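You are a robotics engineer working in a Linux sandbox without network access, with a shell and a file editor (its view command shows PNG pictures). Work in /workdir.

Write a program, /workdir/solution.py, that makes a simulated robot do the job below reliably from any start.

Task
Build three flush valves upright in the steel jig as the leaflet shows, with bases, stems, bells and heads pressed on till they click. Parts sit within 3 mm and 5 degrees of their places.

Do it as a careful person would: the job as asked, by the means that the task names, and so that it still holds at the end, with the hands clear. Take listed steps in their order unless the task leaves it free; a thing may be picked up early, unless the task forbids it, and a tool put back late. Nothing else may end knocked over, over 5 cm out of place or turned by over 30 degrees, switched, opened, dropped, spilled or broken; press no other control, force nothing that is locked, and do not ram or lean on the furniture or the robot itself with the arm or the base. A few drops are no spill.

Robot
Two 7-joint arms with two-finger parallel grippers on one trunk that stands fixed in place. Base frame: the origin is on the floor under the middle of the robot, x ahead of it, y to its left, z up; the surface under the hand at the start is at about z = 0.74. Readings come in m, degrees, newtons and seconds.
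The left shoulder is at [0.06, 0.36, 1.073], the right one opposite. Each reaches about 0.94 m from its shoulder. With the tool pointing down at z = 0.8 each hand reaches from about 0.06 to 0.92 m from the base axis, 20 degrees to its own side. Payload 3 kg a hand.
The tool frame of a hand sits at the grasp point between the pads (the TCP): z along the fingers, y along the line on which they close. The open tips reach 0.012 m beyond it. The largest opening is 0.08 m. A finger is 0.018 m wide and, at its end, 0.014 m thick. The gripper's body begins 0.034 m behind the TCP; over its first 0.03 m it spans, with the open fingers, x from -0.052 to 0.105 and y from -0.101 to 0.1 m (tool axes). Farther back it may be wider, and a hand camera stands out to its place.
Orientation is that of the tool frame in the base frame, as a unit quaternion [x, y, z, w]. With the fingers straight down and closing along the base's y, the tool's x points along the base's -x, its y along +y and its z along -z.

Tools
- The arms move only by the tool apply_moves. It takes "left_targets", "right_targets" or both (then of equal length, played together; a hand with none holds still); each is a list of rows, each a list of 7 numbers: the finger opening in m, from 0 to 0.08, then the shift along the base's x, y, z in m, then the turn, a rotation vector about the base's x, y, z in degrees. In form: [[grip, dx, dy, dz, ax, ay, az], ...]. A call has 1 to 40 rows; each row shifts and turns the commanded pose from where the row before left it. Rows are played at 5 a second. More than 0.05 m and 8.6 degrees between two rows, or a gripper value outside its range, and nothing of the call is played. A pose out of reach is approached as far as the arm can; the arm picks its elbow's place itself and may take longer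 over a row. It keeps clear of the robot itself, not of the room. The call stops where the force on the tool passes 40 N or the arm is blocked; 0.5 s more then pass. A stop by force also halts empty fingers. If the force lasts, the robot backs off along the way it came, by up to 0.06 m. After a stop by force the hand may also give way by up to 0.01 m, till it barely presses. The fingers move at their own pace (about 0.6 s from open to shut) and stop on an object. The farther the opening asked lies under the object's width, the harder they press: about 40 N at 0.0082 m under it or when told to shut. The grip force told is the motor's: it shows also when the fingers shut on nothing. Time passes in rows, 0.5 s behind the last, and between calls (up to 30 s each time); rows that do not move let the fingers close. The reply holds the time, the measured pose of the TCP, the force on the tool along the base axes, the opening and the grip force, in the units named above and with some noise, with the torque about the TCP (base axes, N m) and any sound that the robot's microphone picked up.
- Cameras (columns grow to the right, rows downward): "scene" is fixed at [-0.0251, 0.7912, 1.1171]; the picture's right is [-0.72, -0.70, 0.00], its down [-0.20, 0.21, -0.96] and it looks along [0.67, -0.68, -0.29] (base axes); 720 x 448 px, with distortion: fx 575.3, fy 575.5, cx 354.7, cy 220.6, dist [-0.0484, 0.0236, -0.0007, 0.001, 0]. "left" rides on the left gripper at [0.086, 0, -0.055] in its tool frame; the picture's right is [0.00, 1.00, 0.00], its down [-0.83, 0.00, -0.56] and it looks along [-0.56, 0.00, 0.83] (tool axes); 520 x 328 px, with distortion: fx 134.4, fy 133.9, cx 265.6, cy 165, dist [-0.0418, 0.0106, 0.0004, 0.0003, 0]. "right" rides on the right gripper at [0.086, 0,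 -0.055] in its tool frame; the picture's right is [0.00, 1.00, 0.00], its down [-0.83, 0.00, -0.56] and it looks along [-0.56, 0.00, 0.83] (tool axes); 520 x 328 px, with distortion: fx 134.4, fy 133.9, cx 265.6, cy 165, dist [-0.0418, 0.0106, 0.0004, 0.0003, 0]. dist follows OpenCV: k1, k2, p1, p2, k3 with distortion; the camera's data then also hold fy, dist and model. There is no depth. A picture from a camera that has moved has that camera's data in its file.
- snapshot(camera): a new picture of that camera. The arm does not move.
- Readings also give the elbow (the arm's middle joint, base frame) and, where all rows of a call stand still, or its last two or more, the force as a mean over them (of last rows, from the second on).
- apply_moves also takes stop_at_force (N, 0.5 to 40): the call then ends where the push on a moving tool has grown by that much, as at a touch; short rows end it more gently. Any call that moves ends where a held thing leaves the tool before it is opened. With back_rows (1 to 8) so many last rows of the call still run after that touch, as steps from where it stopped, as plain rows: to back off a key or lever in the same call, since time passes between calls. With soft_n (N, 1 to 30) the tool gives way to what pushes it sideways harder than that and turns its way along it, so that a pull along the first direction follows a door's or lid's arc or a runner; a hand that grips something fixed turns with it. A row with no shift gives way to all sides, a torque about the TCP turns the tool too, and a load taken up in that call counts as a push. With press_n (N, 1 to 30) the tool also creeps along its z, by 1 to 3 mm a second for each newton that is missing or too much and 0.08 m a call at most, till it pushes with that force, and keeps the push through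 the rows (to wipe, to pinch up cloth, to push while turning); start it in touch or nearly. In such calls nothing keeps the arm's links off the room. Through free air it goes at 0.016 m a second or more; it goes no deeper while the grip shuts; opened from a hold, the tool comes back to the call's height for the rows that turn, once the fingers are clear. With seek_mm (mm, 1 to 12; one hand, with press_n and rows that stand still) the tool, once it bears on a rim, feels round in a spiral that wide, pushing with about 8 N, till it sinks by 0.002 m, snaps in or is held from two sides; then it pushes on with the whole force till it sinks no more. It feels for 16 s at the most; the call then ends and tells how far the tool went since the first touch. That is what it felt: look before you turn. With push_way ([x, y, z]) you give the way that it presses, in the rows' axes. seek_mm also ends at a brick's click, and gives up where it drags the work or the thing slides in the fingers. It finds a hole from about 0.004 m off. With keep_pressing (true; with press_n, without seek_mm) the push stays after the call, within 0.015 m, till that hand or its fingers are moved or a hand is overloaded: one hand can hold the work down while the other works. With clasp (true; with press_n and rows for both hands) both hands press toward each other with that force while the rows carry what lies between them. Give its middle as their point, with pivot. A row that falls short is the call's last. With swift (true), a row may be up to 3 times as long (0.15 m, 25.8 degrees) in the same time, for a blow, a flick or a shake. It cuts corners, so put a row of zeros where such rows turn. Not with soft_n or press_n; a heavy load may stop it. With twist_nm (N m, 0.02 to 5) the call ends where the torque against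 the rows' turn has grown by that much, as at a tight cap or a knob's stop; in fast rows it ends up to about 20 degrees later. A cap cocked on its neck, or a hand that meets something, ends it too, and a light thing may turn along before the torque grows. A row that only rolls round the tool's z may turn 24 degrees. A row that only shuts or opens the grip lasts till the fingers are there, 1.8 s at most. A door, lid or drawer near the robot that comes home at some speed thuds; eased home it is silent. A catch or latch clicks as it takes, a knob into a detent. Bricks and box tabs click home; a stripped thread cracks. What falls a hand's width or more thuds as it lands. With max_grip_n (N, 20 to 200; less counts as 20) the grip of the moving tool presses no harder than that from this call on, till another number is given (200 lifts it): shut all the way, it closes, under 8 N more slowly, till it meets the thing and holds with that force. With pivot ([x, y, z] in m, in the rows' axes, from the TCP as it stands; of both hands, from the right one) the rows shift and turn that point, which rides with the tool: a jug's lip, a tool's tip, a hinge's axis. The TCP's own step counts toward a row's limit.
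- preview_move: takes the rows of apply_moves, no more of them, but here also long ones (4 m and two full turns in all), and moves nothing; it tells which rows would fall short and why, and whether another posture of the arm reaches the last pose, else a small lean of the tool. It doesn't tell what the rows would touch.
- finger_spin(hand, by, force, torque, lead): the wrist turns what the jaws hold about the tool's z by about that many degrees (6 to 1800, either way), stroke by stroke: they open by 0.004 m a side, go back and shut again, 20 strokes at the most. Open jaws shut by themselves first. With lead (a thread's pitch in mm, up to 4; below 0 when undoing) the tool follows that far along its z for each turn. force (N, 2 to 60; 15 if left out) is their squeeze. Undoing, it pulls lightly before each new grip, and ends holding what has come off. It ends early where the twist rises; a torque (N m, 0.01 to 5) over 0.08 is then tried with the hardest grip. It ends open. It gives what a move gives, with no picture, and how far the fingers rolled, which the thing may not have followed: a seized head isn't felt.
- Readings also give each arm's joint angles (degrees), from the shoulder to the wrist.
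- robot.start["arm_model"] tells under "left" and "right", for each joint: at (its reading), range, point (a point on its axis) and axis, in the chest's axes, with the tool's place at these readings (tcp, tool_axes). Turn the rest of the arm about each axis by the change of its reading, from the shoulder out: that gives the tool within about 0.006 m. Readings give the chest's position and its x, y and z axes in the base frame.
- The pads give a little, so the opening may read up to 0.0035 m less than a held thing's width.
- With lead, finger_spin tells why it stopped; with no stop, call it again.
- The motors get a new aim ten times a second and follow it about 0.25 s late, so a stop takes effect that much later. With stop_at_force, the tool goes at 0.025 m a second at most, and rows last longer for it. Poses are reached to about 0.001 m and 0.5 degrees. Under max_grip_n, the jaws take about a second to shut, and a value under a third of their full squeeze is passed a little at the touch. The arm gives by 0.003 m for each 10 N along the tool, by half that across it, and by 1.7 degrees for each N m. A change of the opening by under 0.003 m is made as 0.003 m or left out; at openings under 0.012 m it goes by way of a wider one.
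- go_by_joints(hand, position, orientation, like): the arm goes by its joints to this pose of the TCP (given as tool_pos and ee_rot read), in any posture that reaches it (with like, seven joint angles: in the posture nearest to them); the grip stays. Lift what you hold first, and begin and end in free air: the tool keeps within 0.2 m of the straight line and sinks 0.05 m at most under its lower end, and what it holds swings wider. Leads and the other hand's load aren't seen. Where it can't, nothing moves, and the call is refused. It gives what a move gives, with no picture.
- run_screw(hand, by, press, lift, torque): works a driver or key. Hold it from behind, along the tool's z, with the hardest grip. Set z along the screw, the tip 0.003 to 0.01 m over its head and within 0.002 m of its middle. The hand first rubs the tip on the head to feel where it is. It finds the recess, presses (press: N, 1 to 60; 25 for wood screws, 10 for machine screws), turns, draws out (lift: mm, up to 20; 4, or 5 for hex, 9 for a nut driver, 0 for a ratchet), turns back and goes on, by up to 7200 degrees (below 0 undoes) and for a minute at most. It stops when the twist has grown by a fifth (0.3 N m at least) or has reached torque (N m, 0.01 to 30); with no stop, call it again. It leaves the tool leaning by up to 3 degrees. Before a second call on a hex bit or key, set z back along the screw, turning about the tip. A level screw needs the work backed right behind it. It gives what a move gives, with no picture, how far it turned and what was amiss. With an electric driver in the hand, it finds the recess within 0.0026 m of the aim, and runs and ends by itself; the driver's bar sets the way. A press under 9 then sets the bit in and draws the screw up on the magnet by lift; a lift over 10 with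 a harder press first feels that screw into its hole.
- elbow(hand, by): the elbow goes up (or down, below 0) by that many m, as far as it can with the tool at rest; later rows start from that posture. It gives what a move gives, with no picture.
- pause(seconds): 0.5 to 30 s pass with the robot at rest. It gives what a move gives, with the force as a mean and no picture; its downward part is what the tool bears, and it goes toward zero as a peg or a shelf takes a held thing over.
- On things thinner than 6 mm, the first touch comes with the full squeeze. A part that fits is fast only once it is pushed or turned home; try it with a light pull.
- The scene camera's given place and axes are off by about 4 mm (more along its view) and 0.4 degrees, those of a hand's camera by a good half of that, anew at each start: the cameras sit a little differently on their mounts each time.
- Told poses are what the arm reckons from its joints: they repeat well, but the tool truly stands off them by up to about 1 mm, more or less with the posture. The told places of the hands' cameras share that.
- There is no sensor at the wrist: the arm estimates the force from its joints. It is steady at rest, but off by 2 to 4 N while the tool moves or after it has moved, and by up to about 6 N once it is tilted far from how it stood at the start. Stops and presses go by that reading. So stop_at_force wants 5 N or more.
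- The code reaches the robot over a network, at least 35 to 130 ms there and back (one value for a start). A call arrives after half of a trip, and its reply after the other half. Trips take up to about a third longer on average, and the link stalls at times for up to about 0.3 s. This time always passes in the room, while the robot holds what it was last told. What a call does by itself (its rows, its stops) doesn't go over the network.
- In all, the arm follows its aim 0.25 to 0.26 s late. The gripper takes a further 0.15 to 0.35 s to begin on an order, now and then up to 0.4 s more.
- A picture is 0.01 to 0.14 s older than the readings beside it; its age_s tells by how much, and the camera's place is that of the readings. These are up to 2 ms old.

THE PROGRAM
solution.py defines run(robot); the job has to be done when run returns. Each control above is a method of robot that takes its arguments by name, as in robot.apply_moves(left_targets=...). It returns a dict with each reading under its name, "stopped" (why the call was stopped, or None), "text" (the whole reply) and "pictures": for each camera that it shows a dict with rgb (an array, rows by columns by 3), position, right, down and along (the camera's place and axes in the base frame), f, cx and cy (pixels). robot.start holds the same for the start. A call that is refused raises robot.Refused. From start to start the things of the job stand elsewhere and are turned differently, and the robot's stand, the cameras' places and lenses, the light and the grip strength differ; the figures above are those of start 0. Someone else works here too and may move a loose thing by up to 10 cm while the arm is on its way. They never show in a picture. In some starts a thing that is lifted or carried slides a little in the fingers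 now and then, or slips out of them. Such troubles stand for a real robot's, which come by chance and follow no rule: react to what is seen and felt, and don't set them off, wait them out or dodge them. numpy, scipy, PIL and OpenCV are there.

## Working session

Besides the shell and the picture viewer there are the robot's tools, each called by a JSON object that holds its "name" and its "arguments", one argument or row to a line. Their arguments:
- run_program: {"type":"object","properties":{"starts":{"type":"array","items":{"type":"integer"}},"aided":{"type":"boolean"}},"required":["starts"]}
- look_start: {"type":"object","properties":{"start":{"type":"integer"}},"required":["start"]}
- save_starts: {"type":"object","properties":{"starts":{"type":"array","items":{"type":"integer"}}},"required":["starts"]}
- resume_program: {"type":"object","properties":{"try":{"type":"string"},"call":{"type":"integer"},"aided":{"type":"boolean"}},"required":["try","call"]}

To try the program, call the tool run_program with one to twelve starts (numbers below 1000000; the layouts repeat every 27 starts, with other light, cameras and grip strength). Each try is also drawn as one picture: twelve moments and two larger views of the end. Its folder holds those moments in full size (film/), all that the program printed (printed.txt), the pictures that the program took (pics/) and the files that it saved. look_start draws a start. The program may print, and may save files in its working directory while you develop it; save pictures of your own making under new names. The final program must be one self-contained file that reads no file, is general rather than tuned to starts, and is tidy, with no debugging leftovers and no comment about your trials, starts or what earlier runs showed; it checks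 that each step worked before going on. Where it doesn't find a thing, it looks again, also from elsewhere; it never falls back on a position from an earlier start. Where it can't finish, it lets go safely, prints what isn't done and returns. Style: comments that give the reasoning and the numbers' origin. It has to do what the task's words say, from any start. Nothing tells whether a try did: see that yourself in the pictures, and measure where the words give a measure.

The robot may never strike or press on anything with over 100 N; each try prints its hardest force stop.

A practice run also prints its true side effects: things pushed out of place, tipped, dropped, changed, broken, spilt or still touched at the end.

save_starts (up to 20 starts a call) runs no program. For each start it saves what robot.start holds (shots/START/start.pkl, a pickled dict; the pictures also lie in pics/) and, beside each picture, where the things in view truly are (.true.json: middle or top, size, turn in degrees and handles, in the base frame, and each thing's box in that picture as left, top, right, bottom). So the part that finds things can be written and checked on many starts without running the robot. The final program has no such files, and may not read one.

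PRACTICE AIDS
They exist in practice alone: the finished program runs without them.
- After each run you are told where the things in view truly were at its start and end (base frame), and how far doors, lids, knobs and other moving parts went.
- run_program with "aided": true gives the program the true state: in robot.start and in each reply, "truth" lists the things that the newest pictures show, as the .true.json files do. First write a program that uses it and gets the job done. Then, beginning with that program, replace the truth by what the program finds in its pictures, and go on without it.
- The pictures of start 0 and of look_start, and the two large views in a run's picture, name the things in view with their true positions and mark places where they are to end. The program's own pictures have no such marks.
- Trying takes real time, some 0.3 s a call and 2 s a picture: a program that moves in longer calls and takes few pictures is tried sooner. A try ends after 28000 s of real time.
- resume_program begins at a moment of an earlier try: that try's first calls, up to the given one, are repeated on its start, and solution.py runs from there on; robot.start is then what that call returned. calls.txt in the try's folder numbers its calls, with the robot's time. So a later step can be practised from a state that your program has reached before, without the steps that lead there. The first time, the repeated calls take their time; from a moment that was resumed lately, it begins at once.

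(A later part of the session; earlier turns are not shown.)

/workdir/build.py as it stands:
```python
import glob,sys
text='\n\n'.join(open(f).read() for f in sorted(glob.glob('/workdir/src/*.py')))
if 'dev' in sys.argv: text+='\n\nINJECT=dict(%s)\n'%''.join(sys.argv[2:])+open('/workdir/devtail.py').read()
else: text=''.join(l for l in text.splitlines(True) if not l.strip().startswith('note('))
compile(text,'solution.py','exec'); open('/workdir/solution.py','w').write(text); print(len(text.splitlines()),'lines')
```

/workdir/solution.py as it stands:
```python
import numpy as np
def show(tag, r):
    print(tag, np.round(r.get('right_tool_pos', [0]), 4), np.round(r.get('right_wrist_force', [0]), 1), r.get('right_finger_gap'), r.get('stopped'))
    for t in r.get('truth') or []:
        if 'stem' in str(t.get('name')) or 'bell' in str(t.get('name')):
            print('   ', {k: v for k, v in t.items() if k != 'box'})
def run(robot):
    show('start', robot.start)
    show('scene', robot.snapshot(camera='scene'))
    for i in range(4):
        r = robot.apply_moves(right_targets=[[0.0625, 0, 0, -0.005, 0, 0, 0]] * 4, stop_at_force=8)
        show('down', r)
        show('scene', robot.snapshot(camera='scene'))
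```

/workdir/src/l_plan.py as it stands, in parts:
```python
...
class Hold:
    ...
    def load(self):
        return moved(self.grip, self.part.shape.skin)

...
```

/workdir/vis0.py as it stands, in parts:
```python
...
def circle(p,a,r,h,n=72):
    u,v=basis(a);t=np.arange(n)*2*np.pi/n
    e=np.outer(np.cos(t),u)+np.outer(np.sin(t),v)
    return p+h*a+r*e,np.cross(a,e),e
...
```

{"name": "resume_program", "arguments": {
  "try": "runs/057_start258",
  "call": 710,
  "aided": true
}}

```text
start 258: the program ran to its end; ended at 1008 s after 9 calls; force stops 0; side effects: fv bell1 is still touched; picture: runs/058_start258/film.png
truly, at the start (base frame, m): outlet washer middle [0.617, 0.477, 0.759], turned -90.0 degrees; disc seal middle [0.719, 0.477, 0.76], turned -90.0 degrees; outlet washer middle [0.617, 0.38, 0.759], turned -90.0 degrees; disc seal middle [0.719, 0.38, 0.76], turned -90.0 degrees; outlet washer middle [0.617, 0.283, 0.759], turned -90.0 degrees; disc seal middle [0.719, 0.283, 0.76], turned -90.0 degrees; outlet base middle [0.825, 0.477, 0.787], turned -90.0 degrees; overflow stem middle [0.831, -0.163, 0.866], turned -90.0 degrees; valve bell middle [0.719, -0.163, 0.805], turned -90.0 degrees; lifting head middle [0.583, -0.02, 0.754], turned -170.0 degrees; outlet base middle [0.825, 0.38, 0.787], turned -65.0 degrees; overflow stem middle [0.934, -0.203, 0.764], turned 68.0 degrees; valve bell middle [0.719, -0.26, 0.805], turned -50.0 degrees; lifting head middle [0.609, -0.266, 0.76], turned -90.0 degrees; outlet base middle [0.825, 0.283, 0.787], turned -40.0 degrees; overflow stem middle [0.879, -0.398, 0.763], turned -153.0 degrees
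truly, at the end (base frame, m): outlet washer middle [0.74, 0.171, 0.801], turned -101.0 degrees; disc seal middle [0.74, 0.171, 0.812], turned -129.0 degrees; outlet washer middle [0.74, -0.048, 0.803], turned -160.0 degrees; disc seal middle [0.741, 0.06, 0.812], turned -110.0 degrees; outlet washer middle [0.74, 0.06, 0.801], turned -111.0 degrees; disc seal middle [0.74, -0.051, 0.821], turned -141.0 degrees; outlet base middle [0.74, 0.06, 0.797], turned -151.0 degrees; overflow stem middle [0.74, 0.171, 0.928], turned -90.0 degrees; valve bell middle [0.738, -0.057, 1.002], turned -66.0 degrees; lifting head middle [0.583, -0.02, 0.754], turned -170.0 degrees; outlet base middle [0.74, -0.049, 0.799], turned -83.0 degrees; overflow stem middle [0.737, -0.014, 0.931], turned -124.0 degrees; valve bell middle [0.74, 0.06, 0.89], turned -140.0 degrees; lifting head middle [0.609, -0.266, 0.76], turned -90.0 degrees; outlet base middle [0.74, 0.171, 0.797], turned -51.0 degrees; overflow stem middle [0.741, 0.06, 0.928], turned -89.0 degrees
 'foot_top_z': [0.831, 0.95]}
    {'name': 'overflow stem', 'centre': [0.741, 0.06, 0.928], 'size': [0.059, 0.059, 0.238], 'yaw': -89.0, 'tilt': 0, 'foot_top_z': [0.809, 1.047]}
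scene [0] [0] None None
    {'name': 'overflow stem', 'centre': [0.74, 0.171, 0.928], 'size': [0.059, 0.059, 0.238], 'yaw': -90.0, 'tilt': 0, 'foot_top_z': [0.809, 1.047]}
    {'name': 'valve bell', 'centre': [0.739, -0.054, 1.022], 'size': [0.078, 0.078, 0.118], 'yaw': -66.0, 'tilt': 1, 'foot_top_z': [0.962, 1.082]}
    {'name': 'overflow stem', 'centre': [0.738, -0.014, 0.931], 'size': [0.059, 0.059, 0.238], 'yaw': -125.0, 'tilt': 19, 'foot_top_z': [0.805, 1.057]}
    {'name': 'valve bell', 'centre': [0.74, 0.06, 0.89], 'size': [0.078, 0.078, 0.118], 'yaw': -140.0, 'tilt': 0, 'foot_top_z': [0.831, 0.95]}
    {'name': 'overflow stem', 'centre': [0.741, 0.06, 0.928], 'size': [0.059, 0.059, 0.238], 'yaw': -89.0, 'tilt': 0, 'foot_top_z': [0.809, 1.047]}
down [ 0.7381 -0.057   1.0509] [ 1.2 -2.2  2. ] 0.0655 None
    {'name': 'overflow stem', 'centre': [0.74, 0.171, 0.928], 'size': [0.059, 0.059, 0.238], 'yaw': -90.0, 'tilt': 0, 'foot_top_z': [0.809, 1.047]}
    {'name': 'valve bell', 'centre': [0.738, -0.057, 1.002], 'size': [0.078, 0.078, 0.118], 'yaw': -66.0, 'tilt': 5, 'foot_top_z': [0.938, 1.066]}
    {'name': 'overflow stem', 'centre': [0.737, -0.014, 0.931], 'size': [0.059, 0.059, 0.238], 'yaw': -124.0, 'tilt': 19, 'foot_top_z': [0.805, 1.057]}
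    {'name': 'valve bell', 'centre': [0.74, 0.06, 0.89], 'size': [0.078, 0.078, 0.118], 'yaw': -140.0, 'tilt': 0, 'foot_top_z': [0.831, 0.95]}
    {'name': 'overflow stem', 'centre': [0.741, 0.06, 0.928], 'size': [0.059, 0.059, 0.238], 'yaw': -89.0, 'tilt': 0, 'foot_top_z': [0.809, 1.047]}
scene [0] [0] None None
    {'name': 'overflow stem', 'centre': [0.74, 0.171, 0.928], 'size': [0.059, 0.059, 0.238], 'yaw': -90.0, 'tilt': 0, 'foot_top_z': [0.809, 1.047]}
    {'name': 'valve bell', 'centre': [0.738, -0.057, 1.002], 'size': [0.078, 0.078, 0.118], 'yaw': -66.0, 'tilt': 5, 'foot_top_z': [0.938, 1.066]}
    {'name': 'overflow stem', 'centre': [0.737, -0.014, 0.931], 'size': [0.059, 0.059, 0.238], 'yaw': -124.0, 'tilt': 19, 'foot_top_z': [0.805, 1.057]}
    {'name': 'valve bell', 'centre': [0.74, 0.06, 0.89], 'size': [0.078, 0.078, 0.118], 'yaw': -140.0, 'tilt': 0, 'foot_top_z': [0.831, 0.95]}
    {'name': 'overflow stem', 'centre': [0.741, 0.06, 0.928], 'size': [0.059, 0.059, 0.238], 'yaw': -89.0, 'tilt': 0, 'foot_top_z': [0.809, 1.047]}
```

```bash
cd /workdir && python build.py && cmp solution.py v/final_057.py && echo restored; cut -c1-170 runs/058_start258/printed.txt | grep -v "0\.171\|0\.06, "
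```

```text
2186 lines
restored
start [ 0.7382 -0.0563  1.1314] [0.5 0.3 1.6] 0.065 None
    {'name': 'valve bell', 'centre': [0.739, -0.053, 1.082], 'size': [0.078, 0.078, 0.118], 'yaw': -66.0, 'tilt': 0, 'foot_top_z': [1.023, 1.142]}
    {'name': 'overflow stem', 'centre': [0.739, -0.025, 0.931], 'size': [0.059, 0.059, 0.238], 'yaw': -125.0, 'tilt': 14, 'foot_top_z': [0.806, 1.057]}
scene [0] [0] None None
    {'name': 'valve bell', 'centre': [0.739, -0.053, 1.082], 'size': [0.078, 0.078, 0.118], 'yaw': -66.0, 'tilt': 0, 'foot_top_z': [1.023, 1.142]}
    {'name': 'overflow stem', 'centre': [0.739, -0.025, 0.931], 'size': [0.059, 0.059, 0.238], 'yaw': -125.0, 'tilt': 14, 'foot_top_z': [0.806, 1.057]}
down [ 0.7384 -0.0569  1.1111] [ 1.3 -1.2  2.2] 0.0655 None
    {'name': 'valve bell', 'centre': [0.739, -0.053, 1.062], 'size': [0.078, 0.078, 0.118], 'yaw': -66.0, 'tilt': 0, 'foot_top_z': [1.002, 1.122]}
    {'name': 'overflow stem', 'centre': [0.739, -0.022, 0.931], 'size': [0.059, 0.059, 0.238], 'yaw': -125.0, 'tilt': 15, 'foot_top_z': [0.806, 1.057]}
scene [0] [0] None None
    {'name': 'valve bell', 'centre': [0.739, -0.053, 1.062], 'size': [0.078, 0.078, 0.118], 'yaw': -66.0, 'tilt': 0, 'foot_top_z': [1.002, 1.122]}
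    {'name': 'overflow stem', 'centre': [0.739, -0.022, 0.931], 'size': [0.059, 0.059, 0.238], 'yaw': -125.0, 'tilt': 15, 'foot_top_z': [0.806, 1.057]}
down [ 0.7382 -0.0568  1.091 ] [1.5 0.7 2.3] 0.0655 None
    {'name': 'valve bell', 'centre': [0.739, -0.053, 1.042], 'size': [0.078, 0.078, 0.118], 'yaw': -66.0, 'tilt': 0, 'foot_top_z': [0.982, 1.101]}
    {'name': 'overflow stem', 'centre': [0.739, -0.018, 0.931], 'size': [0.059, 0.059, 0.238], 'yaw': -125.0, 'tilt': 17, 'foot_top_z': [0.806, 1.057]}
scene [0] [0] None None
    {'name': 'valve bell', 'centre': [0.739, -0.053, 1.042], 'size': [0.078, 0.078, 0.118], 'yaw': -66.0, 'tilt': 0, 'foot_top_z': [0.982, 1.102]}
    {'name': 'overflow stem', 'centre': [0.739, -0.018, 0.931], 'size': [0.059, 0.059, 0.238], 'yaw': -125.0, 'tilt': 17, 'foot_top_z': [0.806, 1.057]}
down [ 0.7381 -0.0571  1.0713] [ 2.3 -3.5  2.9] 0.0655 None
    {'name': 'valve bell', 'centre': [0.739, -0.054, 1.022], 'size': [0.078, 0.078, 0.118], 'yaw': -66.0, 'tilt': 1, 'foot_top_z': [0.962, 1.082]}
    {'name': 'overflow stem', 'centre': [0.738, -0.014, 0.931], 'size': [0.059, 0.059, 0.238], 'yaw': -125.0, 'tilt': 19, 'foot_top_z': [0.805, 1.057]}
scene [0] [0] None None
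    {'name': 'valve bell', 'centre': [0.739, -0.054, 1.022], 'size': [0.078, 0.078, 0.118], 'yaw': -66.0, 'tilt': 1, 'foot_top_z': [0.962, 1.082]}
    {'name': 'overflow stem', 'centre': [0.738, -0.014, 0.931], 'size': [0.059, 0.059, 0.238], 'yaw': -125.0, 'tilt': 19, 'foot_top_z': [0.805, 1.057]}
down [ 0.7381 -0.057   1.0509] [ 1.2 -2.2  2. ] 0.0655 None
    {'name': 'valve bell', 'centre': [0.738, -0.057, 1.002], 'size': [0.078, 0.078, 0.118], 'yaw': -66.0, 'tilt': 5, 'foot_top_z': [0.938, 1.066]}
    {'name': 'overflow stem', 'centre': [0.737, -0.014, 0.931], 'size': [0.059, 0.059, 0.238], 'yaw': -124.0, 'tilt': 19, 'foot_top_z': [0.805, 1.057]}
scene [0] [0] None None
    {'name': 'valve bell', 'centre': [0.738, -0.057, 1.002], 'size': [0.078, 0.078, 0.118], 'yaw': -66.0, 'tilt': 5, 'foot_top_z': [0.938, 1.066]}
    {'name': 'overflow stem', 'centre': [0.737, -0.014, 0.931], 'size': [0.059, 0.059, 0.238], 'yaw': -124.0, 'tilt': 19, 'foot_top_z': [0.805, 1.057]}
```

```bash
cd /workdir && cat runs/057_start258/pics/648_right.json; echo; cat > t58.py <<'E'
import json,cv2,numpy as np,sys
p='runs/057_start258/pics/'
def proj(c,P):
    R=np.array([c['right'],c['down'],c['along']]);Q=(P-np.array(c['position']))@R.T
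    K=np.array([[c['f'],0,c['cx']],[0,c.get('fy',c['f']),c['cy']],[0,0,1]])
    return cv2.projectPoints(Q,np.zeros(3),np.zeros(3),K,np.array(c['dist']))[0][:,0]
ims=[]
for n in sys.argv[1:]:
    c=json.load(open(p+n+'.json'));im=cv2.imread(p+n+'.png');k=4
    im=cv2.resize(im,None,fx=k,fy=k,interpolation=cv2.INTER_CUBIC)
    pts=[]
    for y in (-0.05,0.06,0.171):
        uv=(proj(c,np.linspace([.74,y,.81],[.74,y,1.047],12))+.5)*k
        for u in uv: cv2.circle(im,tuple(int(x) for x in u),2,(0,0,255),-1)
        pts.append(uv)
    m=np.clip(pts[0].mean(0),[330,330],[520*k-330,328*k-330]).astype(int)
    cr=im[m[1]-330:m[1]+330,m[0]-330:m[0]+330].copy()
    cv2.putText(cr,n,(3,14),0,.5,(0,255,255),1);ims.append(cr)
cv2.imwrite('pics/m258.png',np.vstack([np.hstack(ims[i:i+3]) for i in range(0,len(ims),3)]))
E
python t58.py 638_right 648_right 696_right 736_right 739_right 752_right; grep -n "SEATS" -A9 src/c_parts.py src/g_grasp.py src/l_plan.py | grep -i "entry\|BELL:" 
```

```text
{"position": [0.5508, -0.4321, 1.035], "right": [0.0007, 1.0, -0.0016], "down": [0.8261, 0.0003, 0.5635], "along": [0.5636, -0.0017, -0.8261], "f": 134.4, "cx": 265.6, "cy": 165.0, "fy": 133.9, "dist": [-0.0418, 0.0106, 0.0004, 0.0003, 0], "model": "radial", "age_s": 0.054}
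```

View /workdir/pics/m258.png

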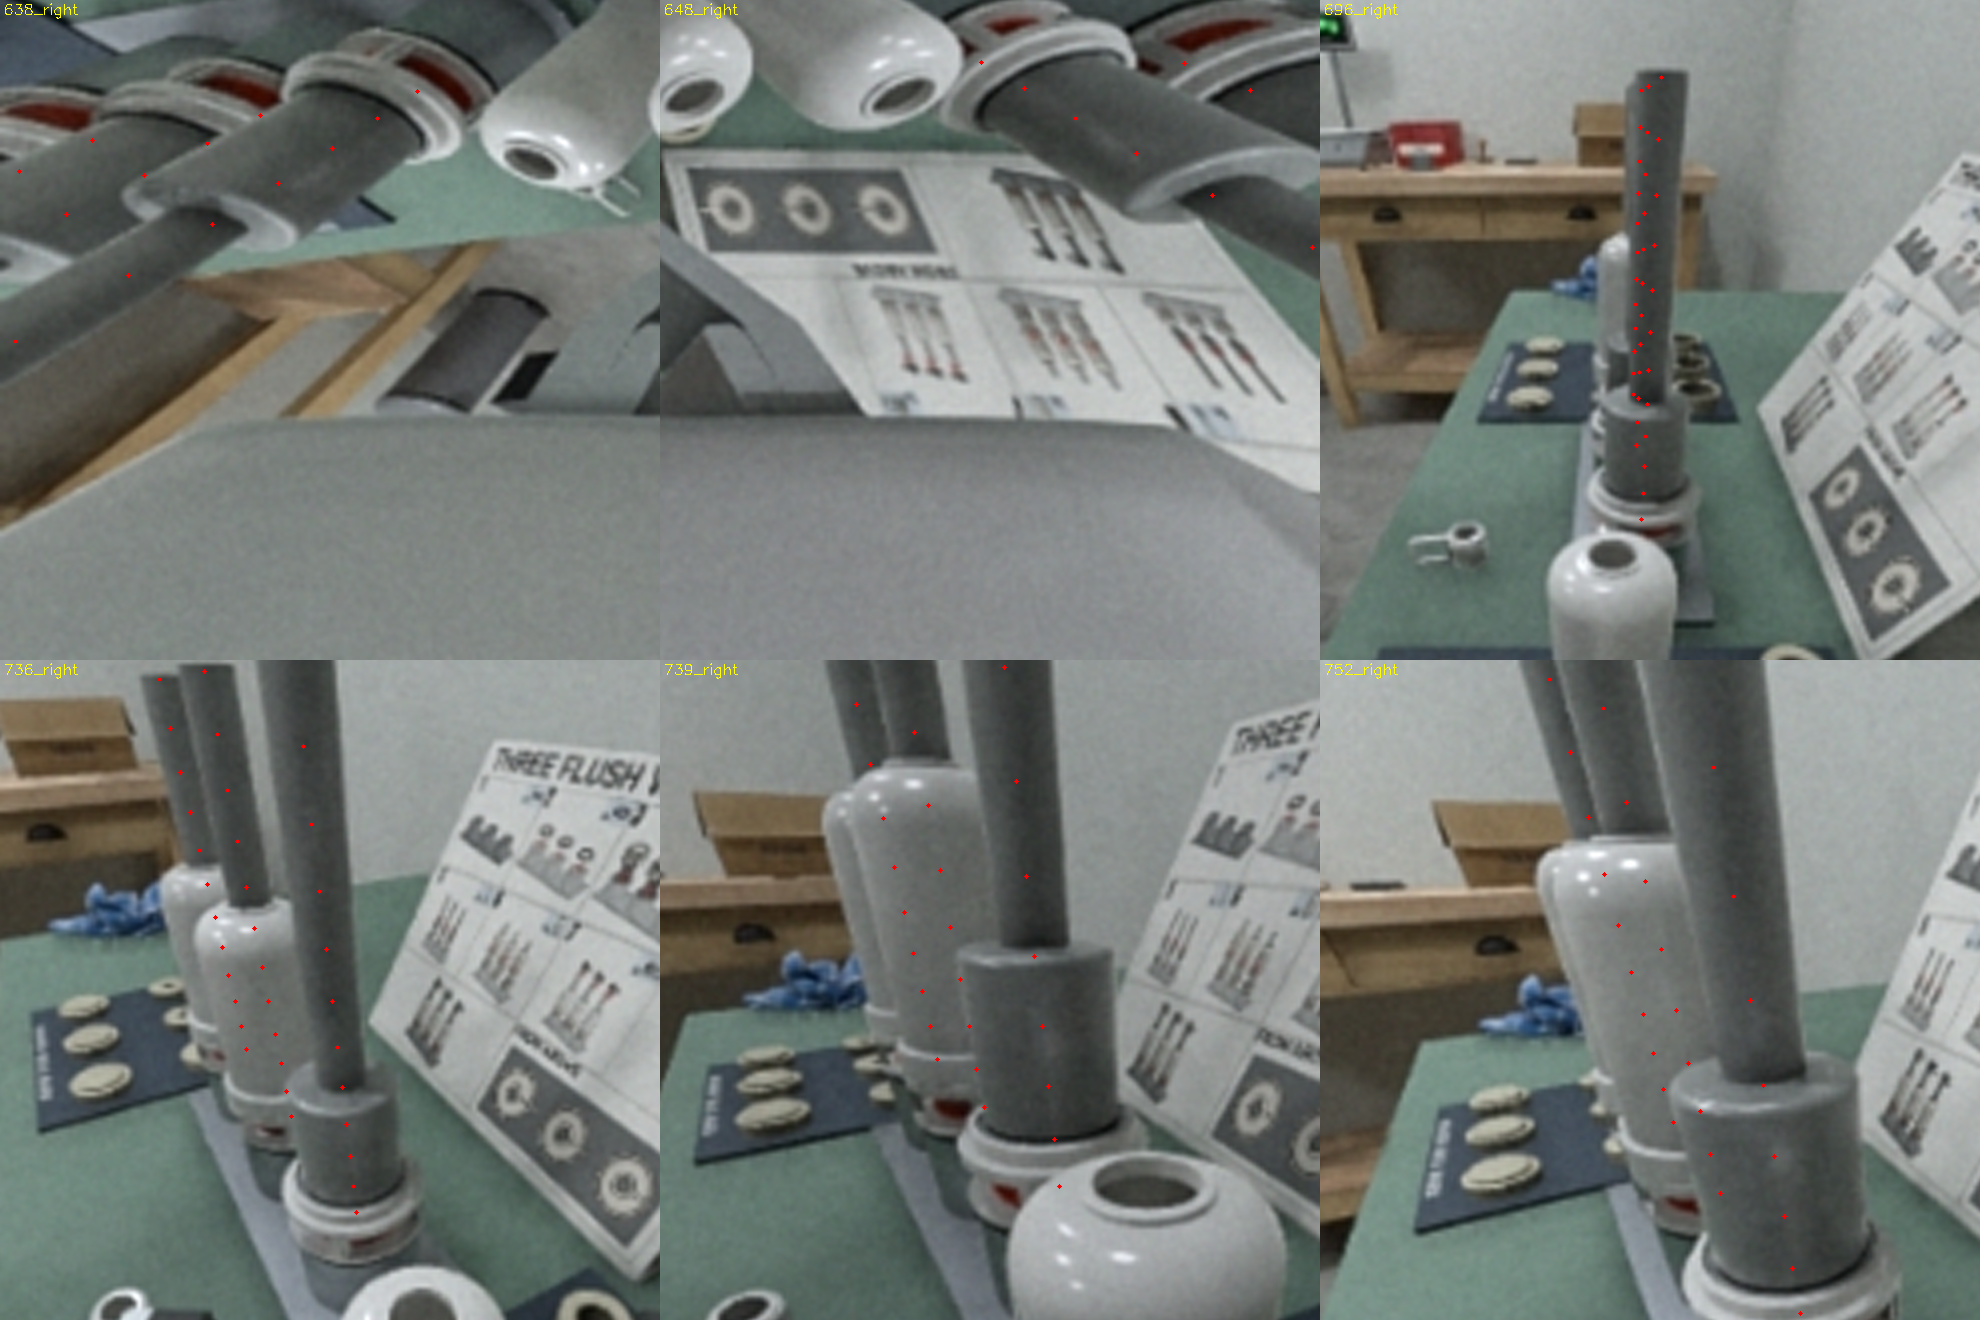

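```bash
cd /workdir && sed -n 694,711p runs/057_start258/calls.txt | tr '\n' ';'; echo; for n in 752 756 760; do cut -c1-160 runs/057_start258/pics/${n}_right.json; echo; done; cat src/l_plan.py
```

```text
694 985.7 s apply_moves;695 986.7 s apply_moves;696 987.7 s apply_moves;697 988.7 s apply_moves;698 989.7 s pause;699 989.8 s snapshot;700 991.9 s go_by_joints;701 993.2 s go_by_joints;702 994.3 s pause;703 994.3 s snapshot;704 995.4 s apply_moves;705 996.6 s apply_moves;706 997.6 s pause;707 997.7 s snapshot;708 998.8 s apply_moves;709 999.5 s apply_moves;710 1000.3 s apply_moves;711 1005.8 s apply_moves;
{"position": [0.6947, -0.2047, 0.9476], "right": [0.8657, -0.5006, -0.0009], "down": [-0.3373, -0.582, -0.74], "along": [0.3699, 0.6409, -0.6727], "f": 134.4, "

{"position": [0.7307, -0.0963, 1.2455], "right": [0.9838, -0.1795, 0.0009], "down": [-0.1204, -0.6641, -0.7379], "along": [0.133, 0.7258, -0.675], "f": 134.4, "

{"position": [0.7313, -0.0969, 1.2232], "right": [0.9854, -0.1705, 0.0008], "down": [-0.1146, -0.6654, -0.7377], "along": [0.1263, 0.7268, -0.6752], "f": 134.4,

# ---------------------------------------------------------------- planning

FREE_AIR = 0.025                                # clearance for the fast moves by joints
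BENCH_RIM = 0.055                               # nothing is put down this near the bench's edges
SPINS = turn(Z, np.arange(0, 360, 10))
ELBOW_ROOM = Shape("elbow room", [Turned([0, 0, 170, 0, 170, 200, 0, 200])], 50)


def tightness(clearance):
    return 2 * np.clip(1 - clearance / 0.014, 0, 1) ** 2


def best_postures(arm, world, T, tries=4):
    """The easiest collision-free posture for each pose, and its cost; infinite where there is none."""
    q, reached = arm.postures(T, tries)
    cost = np.full(reached.shape, np.inf)
    free = world.clearance(arm.links(q[reached]), arm)
    cost[reached] = np.where(free > 0.008, arm.strain(q[reached]) + tightness(free / 2), np.inf)
    return q[np.arange(len(T)), cost.argmin(1)], cost.min(1)


def holds(arm, world, kind, place, table=None, like=None):
    """All ways for the open hand to stand around a part at a place, the cheapest first. `world` is without the part.

    With `like`, only the grasps that these other holds use are tried."""
    table = table or GRASPS[kind]
    spins = pose(np.zeros(3), SPINS if kind.round else SPINS[:1])
    number = np.arange(len(table.pose)) if like is None else np.unique([hold.number for hold in like])
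    number, T = np.repeat(number, len(spins)), (place @ spins @ table.pose[number, None]).reshape(-1, 4, 4)
    keep = (axis(T)[:, 2] < 0.1) & (norm(pos(T) - 0.21 * axis(T) - arm.points[0]) < 0.81) & (moved(T, PALM[-12:])[..., 2].min(1) > TABLE + 0.015)
    if not keep.any():
        return []
    number, T = number[keep], T[keep]
    hand = moved(T, hand_balls(table.opening)[number])
    palm, fingers = world.clearance(hand[:, :len(PALM)], arm), world.clearance(hand[:, len(PALM):], arm)
    keep = (palm > 0) & (fingers > 0.2 * MM)
    if not keep.any():
        return []
    number, T = number[keep], T[keep]
    q, cost = best_postures(arm, world, T)
    cost += (tightness(palm) + (1.2 if kind in (STEM, BELL) else 0.5) * tightness(2 * fingers))[keep] + table.cost[number] / 2
    failures = sum((norm(pos(T) - pos(bad)) < 0.02) & (np.sum(rot(T) * rot(bad), (1, 2)) > 2.8) for bad in world.shunned)     # within 25 degrees
    cost += np.where(failures < 2, 2 * failures, np.inf)
    return [Hold(arm, world, Thing(kind, place), table, number[i], T[i], q[i], cost[i]) for i in np.argsort(cost) if cost[i] < np.inf]


class Hold:
    """The hand around a part, with its ways from there into free air."""

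    def __init__(self, arm, world, part, table, number, T, q, cost):
        self.arm, self.world, self.part, self.number, self.pose, self.q, self.cost = arm, world, part, number, T, q, cost
        self.width, self.opening, self.grip = table.width[number], table.opening[number], inv(T) @ part.pose

    def empty(self):
        """The open hand comes and goes above the part's top, so that it clears the part even if that has been moved."""
        top = min(TABLE + 0.15, (moved(self.part.pose, self.part.shape.skin) @ [0, 0, 1, 1]).max() + 0.03)
        return way_out(self.arm, self.world.including(self.part), self.pose, self.q, self.opening, empty_leads(self.pose), over=top)

    def lifting(self):
        return way_out(self.arm, self.world, self.pose, self.q, self.width, loaded_leads(self.pose, self.part.pose), self.load)

    def lowering(self):
        return way_out(self.arm, self.world, self.pose, self.q, self.width, [[0.02 * Z]], self.load, snug=True)

    @property
    def load(self):
        return moved(self.grip, self.part.shape.skin)

    @property
    def to_take(self):
        """The cost with the ways in and out; infinite where one is barred."""
        return self.cost + self.empty.cost + self.lifting.cost if self.empty and self.lifting else np.inf

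    @property
    def to_put(self):
        return self.cost + self.empty.cost + self.lowering.cost if self.empty and self.lowering else np.inf


def way_out(arm, world, T, q, gap, leads, load=None, snug=False, over=TABLE):
    """The cheapest way from a tool pose into free air: along one of the leads, then straight up, if possible to `over`.

    `load` are the balls of a held part, which may not get deeper into anything than it starts, unless it is `snug` in a seat."""
    best, lowest = None, (moved(T, hand_balls(gap)) @ [0, 0, 1, -1]).min()
    for rank, lead in enumerate(leads):
        corners = np.cumsum([np.zeros(3), *lead, 0.3 * Z], 0)
        shifts = np.vstack([np.zeros(3)] + [np.linspace(a, b, int(norm(b - a) / 0.013) + 2)[1:] for a, b in zip(corners, corners[1:])])
        path = shifted(T, shifts)
        hand = world.clearance(moved(path, hand_balls(gap)), arm)
        part = hand if load is None else world.clearance(moved(path, load), arm)
        sound = (hand > min(hand[0], MM) - 0.7 * MM) & (snug | (part > min(part[0], 0) - 2.5 * MM))
        past_lead = np.arange(len(path)) >= np.argmin(norm(shifts - corners[-2]))
        free = np.where(np.logical_and.accumulate(sound) & past_lead, np.minimum(hand, part), -1)
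        low = 0.02 * np.maximum(over - lowest - shifts[:, 2], 0)
        count = 1 + np.argmax(np.minimum(free, FREE_AIR + 3 * MM) - low)
        if free[count - 1] < 0.012:
            continue
        track, reached = (a[0] for a in arm.follow(path[None, :count], q[None]))
        links = world.clearance(arm.links(track), arm)
        free = np.where(reached & np.logical_and.accumulate(links > 0.005), np.minimum(free[:count], links), -1)
        end = np.argmax(np.minimum(free, FREE_AIR) - low[:count])
        if free[end] < 0.012:
            continue
        cost = 0.4 * rank + 0.5 * tightness(hand[min(3, end):end + 1].min()) + tightness(free[end] / 2) + arm.strain(track[:end + 1]).max() - arm.strain(q)
        if best is None or cost < best.cost:
            turning = [shifted(T, c) for c in corners[1:-1] if norm(c - shifts[end]) > 1e-6]
            best = SimpleNamespace(poses=turning + [path[end]], q=track[end], cost=cost)
        if best.cost < 0.4 * (rank + 1):
            break
    return best


def empty_leads(T):
    """Open fingers slide off a part along their own length, or slanting upward."""
    slant = unit(Z - dot(Z, axis(T, 1)) * axis(T, 1))
    return [[-0.06 * axis(T)], [0.06 * unit(slant - axis(T))], [0.06 * slant], [-0.11 * axis(T)]]


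def loaded_leads(T, place):
    """A part is lifted straight up; one that lies under or against something is first drawn out."""
    level = unit(axis(place) * [1, 1, 0])
    if norm(axis(place)[:2]) < 0.15:
        return [[0.02 * Z]]
    across = np.cross(Z, level)
    return [[0.02 * Z], [0.05 * unit(Z - axis(T))]] + [[0.008 * Z, length * way] for length in (0.06, 0.13) for way in (-level, level, across, -across)]


def route(arm, world, start, goal, load, rounds=1, leeway=1.0):
    """Postures from start to goal with free joint moves between them, staying low; None if there are none.

    The tool goes no more than `leeway` above both ends, or nearer than both to the bench's front edge."""
    def free(q):
        T = arm.forward(q)[0]
        room = np.minimum(world.clearance(moved(T, load), arm), world.clearance(arm.links(q), arm))
        return np.where((pos(T)[:, 2] < ends[:, 2].max() + leeway) & (pos(T)[:, 0] > ends[:, 0].min() - leeway), room, -1)

    def sound(q):
        """Near an end that is itself tight, less room has to do."""
        return free(q) >= np.minimum(FREE_AIR, (tight + 0.03 * np.abs(q[:, None] - stops[:2]).max(2)).min(1))

    @functools.cache
    def passable(i, k):
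        line = np.linspace(stops[i], stops[k], int(np.abs(stops[i] - stops[k]).max() / 0.03) + 2)
        return sound(line[::4]).all() and sound(line).all()

    def shortest():
        """The shortest chain of stops; its legs are checked only once they are wanted."""
        height = pos(arm.forward(stops)[0])[:, 2] - TABLE
        costs = cdist(stops, stops) + 3 * (height + height[:, None]) + 0.3
        for _ in range(300):
            before, legs = dijkstra(costs, indices=1, return_predecessors=True)[1], [(0, 0)]
            if before[0] < 0:
                break
            while legs[-1][1] != 1:
                legs.append((legs[-1][1], before[legs[-1][1]]))
            barred = next((leg for leg in legs[1:] if not passable(*leg)), None)
            if barred is None:
                return [stops[k] for _, k in legs[1:]]
            costs[barred] = costs[barred[::-1]] = np.inf
        return None

    stops = np.array([start, goal])
    ends = pos(arm.forward(stops)[0])
    tight = free(stops) - 3 * MM
    if passable(0, 1):
        return [goal]

    # Stops are sought where the arm has just been, above both ends, between the joints' way and the straight line, and about all these.
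    seeds = np.vstack([start, goal, arm.home, np.linspace(start, goal, 5)[[2, 1, 2, 3]]])
    T = arm.forward(seeds)[0]
    pulls = np.vstack([[0.33 * Z] * 4, np.linspace(*ends, 5)[1:4] - pos(T[4:]) + 0.02 * Z])
    track, reached = arm.follow(shifted(T[:, None], np.linspace(0 * pulls, pulls, 14, axis=1)), seeds)
    likely = np.vstack([seeds[2:4], *arm.trail[-8:], track[:, 1::2][reached[:, 1::2]]])
    for spread in (0.25, 0.35, 0.5, 0.35, 0.5)[:rounds]:
        more = np.vstack([likely, arm.rng.choice(likely, 70) + arm.rng.normal(0, spread, (70, 7))])
        more = more[((more > arm.low + 0.15) & (more < arm.high - 0.15)).all(1)]
        stops = np.vstack([stops[:2], more[sound(more)]])
        passable.cache_clear()
        if way := shortest():
            return way
    return None


def by_grasp(found):
    """The first four holds of each grasp."""
    groups = {}
    for hold in found:
        groups.setdefault(hold.number, []).append(hold)
    return {number: group[:4] for number, group in groups.items()}


def plan_move(picks, places, limit=np.inf):
    """The best pair of holds that takes a part from one place to another with a single grasp, or None."""
    places = by_grasp(places)
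    options = [(pick.cost + place.cost, 0.15 * np.abs(pick.q - place.q).max(), pick, place)
               for number, group in by_grasp(picks).items() for pick in group for place in places.get(number, [])]
    best, tried = None, set()
    for least, swing, pick, place in sorted(options, key=lambda option: sum(option[:2])):
        if least + swing > limit - 0.3 or len(tried) > 80:
            break
        tried |= {pick, place} if pick.to_take < np.inf else {pick}
        if pick.to_take < limit and (cost := pick.to_take + place.to_put + swing) < limit:
            if route(pick.arm, pick.world, pick.lifting.q, place.lowering.q, np.vstack([hand_balls(pick.width), pick.load])):
                best, limit = SimpleNamespace(pick=pick, place=place, cost=cost), cost
    return best


class Planner:
    """Chooses the next move among the things of a world. The idle arm is taken to be parked."""

    def __init__(self, world, loose, spots):
        self.arms, self.world, self.loose, self.spots = world.arms, world.without(), loose, spots
        self.world.arms = []

    def inside(self, points):
        """How far each set of points lies inside the area of the spots."""
        low, high = self.spots[:, :2].min(0), self.spots[:, :2].max(0)
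        return np.minimum(points[..., :2] - low, high - points[..., :2]).min((-1, -2))

    def exposure(self, kind, T):
        """How near a part at a pose has its weight to an edge, graded 0 to 3. Someone may move it by 0.1 m, and it may roll on."""
        inside = self.inside(carry(T, np.array([kind.core[0, :3], kind.middle]))) + BENCH_RIM
        return np.digitize(inside, (0.17, 0.14, 0.11))

    def free_places(self, kind, arm, avoid=()):
        """Ways to put a part down on the bare bench: the safe before the exposed, upright before lying, the roomiest and handiest first."""
        things = self.world.including(*avoid)
        things.floor = -np.inf
        for exposure, lay in itertools.product(range(4), kind.lays):
            poses = (pose(self.spots[:, None], turn(Z, np.arange(0, 360, 15))) @ lay).reshape(-1, 4, 4)
            poses = poses[self.exposure(kind, poses) == exposure]
            body = moved(poses, kind.core)
            keep = (things.clearance(body) > 0.015) & (self.inside(body) > -0.01)
            poses, body = poses[keep], body[keep]
            elbow_room = things.clearance(body * [1, 1, 0, 0] + [0, 0, TABLE + 0.1, 0.06])
            handy = np.abs(norm((body[..., :3].mean(1) - arm.points[0])[:, :2]) - 0.53)
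            roll = 0.14 * (kind.round and abs(lay[2, 2]) < 0.5)             # a round part may roll on, and must not reach an edge
            rolled = carry(poses, kind.middle + np.outer([-roll, roll], Y))
            risk = 2 * np.maximum(0.05 - self.inside(body), 0) + 5 * np.maximum(-self.inside(rolled), 0)
            yield from distinct(kind, poses[np.argsort(handy - 4 * elbow_room + risk)], 400 if kind is STEM else 60, 0.02 + 0.3 * kind.radius)

    def place_held(self, arm, goals):
        """A hold at the first of the goals that the arm can reach with the part as it now sits in the fingers."""
        table = SimpleNamespace(pose=inv(arm.held.pose)[None], width=[arm.gap], cost=np.zeros(1), opening=np.array([arm.held.opening]))
        for goal in goals:
            for hold in sorted(holds(arm, self.world, arm.held.shape, goal, table)[:8], key=lambda hold: hold.to_put):
                if hold.to_put < np.inf and route(arm, self.world, arm.q, hold.lowering.q, arm.load()):
                    return hold
        return None

    def direct(self, parts, goal, world=None):
        """The best move of one of these parts straight to the goal."""
        world, best = world or self.world, None
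        for arm in self.arms:
            places = holds(arm, world.without(*parts), parts[0].shape, goal) if parts else []
            for part in parts if places else ():
                move = plan_move(holds(arm, world.without(part), part.shape, part.pose), places, best.cost if best else np.inf)
                if move:
                    best, best.part = move, part
        return best

    @staticmethod
    def picks(arm, world, part):
        """Some holds by which the part can be lifted."""
        groups = by_grasp(holds(arm, world.without(part), part.shape, part.pose))
        found = sorted(itertools.chain(*groups.values()), key=lambda hold: hold.cost)
        return list(itertools.islice((hold for hold in found[:80] if hold.to_take < np.inf), 30))

    def aside(self, part, goal=None, avoid=()):
        """A move of the part to a free place on the bench: one from which it can go to the goal, if that is given."""
        around, moves = self.world.without(part), []
        for arm in self.arms:
            picks, count = self.picks(arm, self.world, part), len(moves)
            for place in self.free_places(part.shape, arm, avoid) if picks else ():
                move = plan_move(picks, holds(arm, around, part.shape, place, like=picks))
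                onward = move and (goal is None or self.direct([Thing(part.shape, place)], goal, around))
                if onward:
                    move.part = part
                    move.cost += (0 if goal is None else onward.cost) + 0.2 * (len(moves) - count) + 2 * self.exposure(part.shape, place)
                    moves.append(move)
                    if len(moves) == count + 4:
                        break
        return min(moves, key=lambda move: move.cost, default=None)

    def unblock(self, part):
        """A move that takes a neighbour out of the way of the hand that is to pick up the part."""
        def free(gone):
            return any(self.picks(arm, self.world.without(*gone), part) for arm in self.arms)

        gone = sorted((other for other in self.loose if other is not part and norm(other.middle - part.middle) < 0.5),
                      key=lambda other: -norm(other.middle - part.middle))
        if not free(gone):
            return None
        for other in list(gone):
            if free(rest := [thing for thing in gone if thing is not other]):
                gone = rest
        around_part = Thing(ELBOW_ROOM, pose(part.middle * [1, 1, 0] + TABLE * Z))
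        return next(filter(None, (self.aside(other, avoid=[around_part]) for other in gone[::-1])), None)

    def towards(self, parts, goal):
        """The next move that gets one of the parts nearer to the goal, and whether it arrives."""
        if move := self.direct(parts, goal):
            return move, True
        steps = itertools.chain((self.aside(part, goal) for part in parts), map(self.unblock, parts), map(self.aside, parts))
        return next(filter(None, steps), None), False
```

```bash
cd /workdir && cat src/m_arm.py src/k_chain.py; grep -n "SEATS" -B3 -A10 src/c_parts.py src/g_grasp.py | head -40
```

```text
# ---------------------------------------------------------------- moving an arm

class Trouble(Exception):
    """A step went wrong; the hand is to be freed and the place looked at again."""


class Hindrance(Trouble):
    """A step can't go as planned, but nothing was touched."""


class Arm(Chain):
    """One arm: its readings, its camera and its moves."""

    def __init__(self, robot, side):
        super().__init__(robot.start["arm_model"][side], np.array(robot.start["chest position"]))
        self.robot, self.side, self.sign = robot, side, 1 if side == "left" else -1
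        self.mount = Mount(1.5, 0.2)
        self.grip, self.held = OPEN, None       # the opening asked for; the held part's shape and pose in the tool's frame
        self.clicks, self.trail, self.rng = 0, [], np.random.default_rng(0)
        self.read(robot.start)
        self.pads = carry(inv(View(robot.start["pictures"][side], self.mount).told) @ self.pose, PADS)
        self.park = pose([0.3, 0.62 * self.sign, 1.16], DOWN)
        q, reached = self.postures(self.park[None], 12)
        self.home = min(q[reached], key=self.strain)

    def read(self, reply):
        def reading(name):
            return np.array(reply[f"{self.side}_{name}"])
        self.pose = pose(reading("tool_pos"), Rotation.from_quat(reading("ee_rot")).as_matrix())
        self.q, self.force = np.radians(reading("joint angles")), reading("wrist_force")
        self.gap, self.squeeze = float(reading("finger_gap")), float(reading("finger_force"))
        self.body = np.vstack([self.links(self.q[None])[0], moved(self.pose, self.load())])
        return reply

    @property
    def parked(self):
        return norm(pos(self.pose) - pos(self.park)) < 0.02

    @property
    def part(self):
        """The held part, where it is now."""
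        return Thing(self.held.shape, self.pose @ self.held.pose)

    @property
    def hand(self):
        return Thing(hand_shape(self.gap), self.pose)

    def bounds(self):
        middle = self.body[:, :3].mean(0)
        return middle, (norm(self.body[:, :3] - middle) + self.body[:, 3]).max()

    def distance(self, points, reach):
        batches = np.array_split(points, len(points) // 1000 + 1)           # to spare memory
        return np.concatenate([(cdist(batch, self.body[:, :3]) - self.body[:, 3]).min(1) for batch in batches])

    def load(self):
        """Balls of the hand and of what it holds, in the tool's frame."""
        hand = hand_balls(self.gap)
        return np.vstack([hand, moved(self.held.pose, self.held.shape.skin)]) if self.held else hand

    def call(self, control, may_stop=False, **arguments):
        """Use a control, and check by its reply that the move went through and the part is still held."""
        try:
            reply = self.read(control(**arguments))
        except self.robot.Refused as refusal:
            raise Hindrance(f"a move was refused ({refusal})") from None
        self.clicks += bool(re.search(r"heard:.*(snap|click)", reply["text"]))
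        stopped = reply["stopped"] or ""
        if self.held and (self.squeeze < 1.5 * self.held.firm or self.gap < self.held.width - 0.006 or "left the tool" in stopped):
            name, self.held = self.held.shape.name, None
            raise Trouble(f"the {name} slipped out of the fingers")
        if stopped and not may_stop and "left the tool" not in stopped:
            raise Trouble(f"a move was stopped ({stopped})")
        return reply

    def rows(self, rows, **options):
        rows = [[float(self.grip), *map(float, row)] for row in rows]
        return self.call(self.robot.apply_moves, **{f"{self.side}_targets": rows}, **options)

    def line(self, T, step=0.02, **options):
        """Straight to a pose, `step` metres a row."""
        shift, turning = pos(T) - pos(self.pose), np.degrees(rotvec(rot(T) @ rot(self.pose).T))
        count = int(np.clip(np.ceil(max(norm(shift) / step, norm(turning) / 5)), 1, 40))
        return self.rows([np.r_[shift, turning] / count] * count, **options)

    def feel(self, T, newtons=9, step=0.005):
        """Slowly to a pose. Tells whether something stopped the hand on the way."""
        return bool(self.line(T, step, stop_at_force=newtons, may_stop=True)["stopped"])

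    def settle(self, T, point=np.zeros(3)):
        """Correct the last millimetre, till a point of the tool's frame is where the pose T has it."""
        for _ in range(3):
            error = carry(T, point[None])[0] - carry(self.pose, point[None])[0]
            if norm(error) < 0.4 * MM:
                break
            self.rows([np.r_[error, 0, 0, 0]])

    def fingers(self, opening):
        self.grip = float(np.clip(opening, 0, OPEN))
        self.rows(np.zeros((2, 6)))

    def hop(self, goal, T=None, splits=3):
        """One move by joints. It is halved where it would stray or sink more than the robot allows, or is refused;
        a short piece that is still refused goes by rows."""
        line = self.forward(np.linspace(self.q, goal, 21))[0]
        p, T = pos(line), line[-1] if T is None else T
        if not splits or (norm(p - np.linspace(p[0], p[-1], 21)).max() < 0.13 and p[:, 2].min() > p[[0, -1], 2].min() - 0.03):
            with contextlib.suppress(Hindrance):
                return self.call(self.robot.go_by_joints, hand=self.side, position=pos(T).tolist(),
                                 orientation=Rotation.from_matrix(rot(T)).as_quat().tolist(), like=np.degrees(goal).tolist())
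        if not splits:
            return self.line(T)
        self.hop((self.q + goal) / 2, None, splits - 1)
        return self.hop(goal, T, splits - 1)

    def travel(self, world, goal, T):
        """Through free air to the tool pose T in the posture `goal`. A load is kept low and over the bench, in case it slips."""
        ways = (route(self, world, self.q, goal, self.load(), *limits) for limits in [(2, 0.04), (1, 0.1)] * bool(self.held) + [(5, 1)])
        if (stops := next(filter(None, ways), None)) is None:
            raise Hindrance("there is no free way for the arm")
        self.trail += [self.q, *stops[:-1]]
        for q in stops[:-1]:
            self.hop(q)
        self.hop(goal, T)
        if norm(pos(self.pose) - pos(T)) > 0.006:
            raise Hindrance("the arm fell short")

    def go_home(self, world):
        self.travel(world, self.home, self.park)

    def in_free_air(self, world):
        return world.clearance(moved(self.pose, self.load()), self) > 0.01

    def reach(self, world, poses):
        """Go to the first of these tool poses that lies in free air and within reach. Tells whether there was one."""
        for T in poses[world.clearance(moved(poses, self.load()), self) > FREE_AIR][:30]:
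            q, reached = self.postures(T[None], 10)
            q = q[reached][world.clearance(self.links(q[reached]), self) > FREE_AIR]
            if len(q):
                with contextlib.suppress(Hindrance):
                    self.travel(world, min(q, key=lambda q: self.strain(q) + 0.4 * np.abs(q - self.q).max()), T)
                    return True
        return False

    def look(self):
        """A picture, once the hand has come to rest."""
        self.call(self.robot.pause, seconds=0.5)
        return View(self.robot.snapshot(camera=self.side)["pictures"][self.side], self.mount, self.gap)
# ---------------------------------------------------------------- kinematics

class Chain:
    """Kinematics of one arm, for many postures at once."""

    def __init__(self, model, chest):
        self.zero = np.radians(model["at"])
        self.low, self.high = np.radians(model["range"]).T
        self.low[3] = np.radians(27)                # here the arm is stretched; the elbow must not pass over
        self.points = np.array(model["point"]) + chest
        self.axes = unit(np.array(model["axis"]))
        self.tool = pose(np.array(model["tcp"]) + chest, Rotation.from_matrix(np.array(model["tool_axes"]).T).as_matrix())
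        self.skew = np.cross(np.eye(3), self.axes[:, None])

        # A stock of ordinary postures over the bench, to start solutions from.
        bounds = np.radians([[-100, -70, -100, 32, -145, -15, 0], [100, 85, 100, 160, 145, 160, 0]])
        self.stock = np.vstack([q[self.ordinary(q)] for q in np.random.default_rng(0).uniform(*bounds, (15, 10000, 7))])
        self.stock_poses = self.forward(self.stock)[0]
        self.index = cKDTree(self.features(self.stock_poses))

    def ordinary(self, q):
        T, points, _ = self.forward(q)
        return (pos(T)[:, 0] > 0.2) & (np.abs(pos(T)[:, 2] - 1) < 0.32) & (axis(T)[:, 2] < 0.3) & (points[:, 3:5, 2].min(1) > 0.84)

    @staticmethod
    def features(T):
        return np.hstack([pos(T) - 0.2 * axis(T), 0.2 * axis(T)])

    def forward(self, q):
        """Tool poses, and a point and the axis of each joint."""
        R, t = np.tile(np.eye(3), (len(q), 1, 1)), np.zeros((len(q), 3))
        points, axes = [], []
        for p, a, K, d in zip(self.points, self.axes, self.skew, (q - self.zero).T):
            points.append(R @ p + t)
            axes.append(R @ a)
            R = R @ (np.eye(3) + np.sin(d)[:, None, None] * K + (1 - np.cos(d))[:, None, None] * (K @ K))
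            t = points[-1] - R @ p
        return pose(t, R) @ self.tool, np.stack(points, 1), np.stack(axes, 1)

    def links(self, q):
        """Balls along the forearm and the wrist."""
        T, points, axes = self.forward(q)
        elbow, wrist, side = points[:, 3], points[:, 4], 0.07 * axes[:, 5]
        centres = [elbow + f * (wrist - elbow) for f in (0, 0.25, 0.5, 0.75, 1)] + [wrist + side, wrist - side, pos(T) - 0.22 * axis(T)]
        radii = np.broadcast_to([[0.09], [0.075], [0.075], [0.08], [0.07], [0.06], [0.06], [0.06]], (len(q), 8, 1))
        return np.concatenate([np.stack(centres, 1), radii], 2)

    def strain(self, q):
        """Cost of postures: joints near their limits, and a twisted arm."""
        margins = np.degrees(np.minimum(q - self.low, self.high - q))
        return 3 * np.exp(-margins / [12, 12, 12, 7, 12, 12, 12]).sum(-1) + 0.12 * np.abs(q[..., [0, 2, 4]]).sum(-1)

    def solve(self, T, q, rounds=5, centre=0.0):
        """Damped least squares from the postures q. `centre` spends the spare joint on keeping off the limits."""
        q, room = np.array(q), np.radians([9, 9, 9, 4, 9, 9, 9])
        for i in range(rounds + 1):
            now, points, axes = self.forward(q)
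            error = np.hstack([pos(T) - pos(now), 0.3 * rotvec(rot(T) @ np.swapaxes(rot(now), 1, 2))])
            if i == rounds:
                return q, norm(error) < 0.001
            J = np.concatenate([np.cross(axes, pos(now)[:, None] - points), 0.3 * axes], 2)
            free = np.where((q <= self.low + room) | (q >= self.high - room), 0.1, 1.0)
            pull = centre * (i < rounds - 4) * (np.exp(3 * (self.low - q)) - np.exp(3 * (q - self.high)))
            A = np.swapaxes(J, 1, 2) @ (J * free[..., None]) + 1e-4 * np.eye(6)
            miss = error - np.einsum("nji,nj->ni", J, pull)
            step = free * np.einsum("nji,ni->nj", J, np.linalg.solve(A, miss[..., None])[..., 0]) + pull
            step *= np.minimum(1, 0.5 / np.maximum(np.abs(step).max(1), 1e-9))[:, None]
            q = np.clip(q + step, self.low + room, self.high - room)

    def postures(self, T, tries=4):
        """A few postures for each pose, and which of them reach it."""
        k = self.index.query(self.features(T), tries)[1].ravel()
        T, q, near = np.repeat(T, tries, 0), self.stock[k], self.stock_poses[k]
        roll = np.arctan2(dot(axis(T, 0), axis(near, 1)), dot(axis(T, 0), axis(near, 0))) * np.sign(self.axes[6] @ axis(self.tool))
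        middle = (self.low[6] + self.high[6]) / 2
        q[:, 6] = (roll - middle + np.pi) % (2 * np.pi) + middle - np.pi
        q, reached = self.solve(T, q, 10, 0.3)
        return q.reshape(-1, tries, 7), reached.reshape(-1, tries)

    def follow(self, paths, q):
        """The postures that rows along the paths (n, steps) lead to, and how far along each the arm gets."""
        track, reached = [], []
        for T in np.swapaxes(paths, 0, 1):
            q, ok = self.solve(T, q, 3)
            track.append(q)
            reached.append(ok)
        return np.stack(track, 1), np.logical_and.accumulate(np.stack(reached, 1), 1)
```

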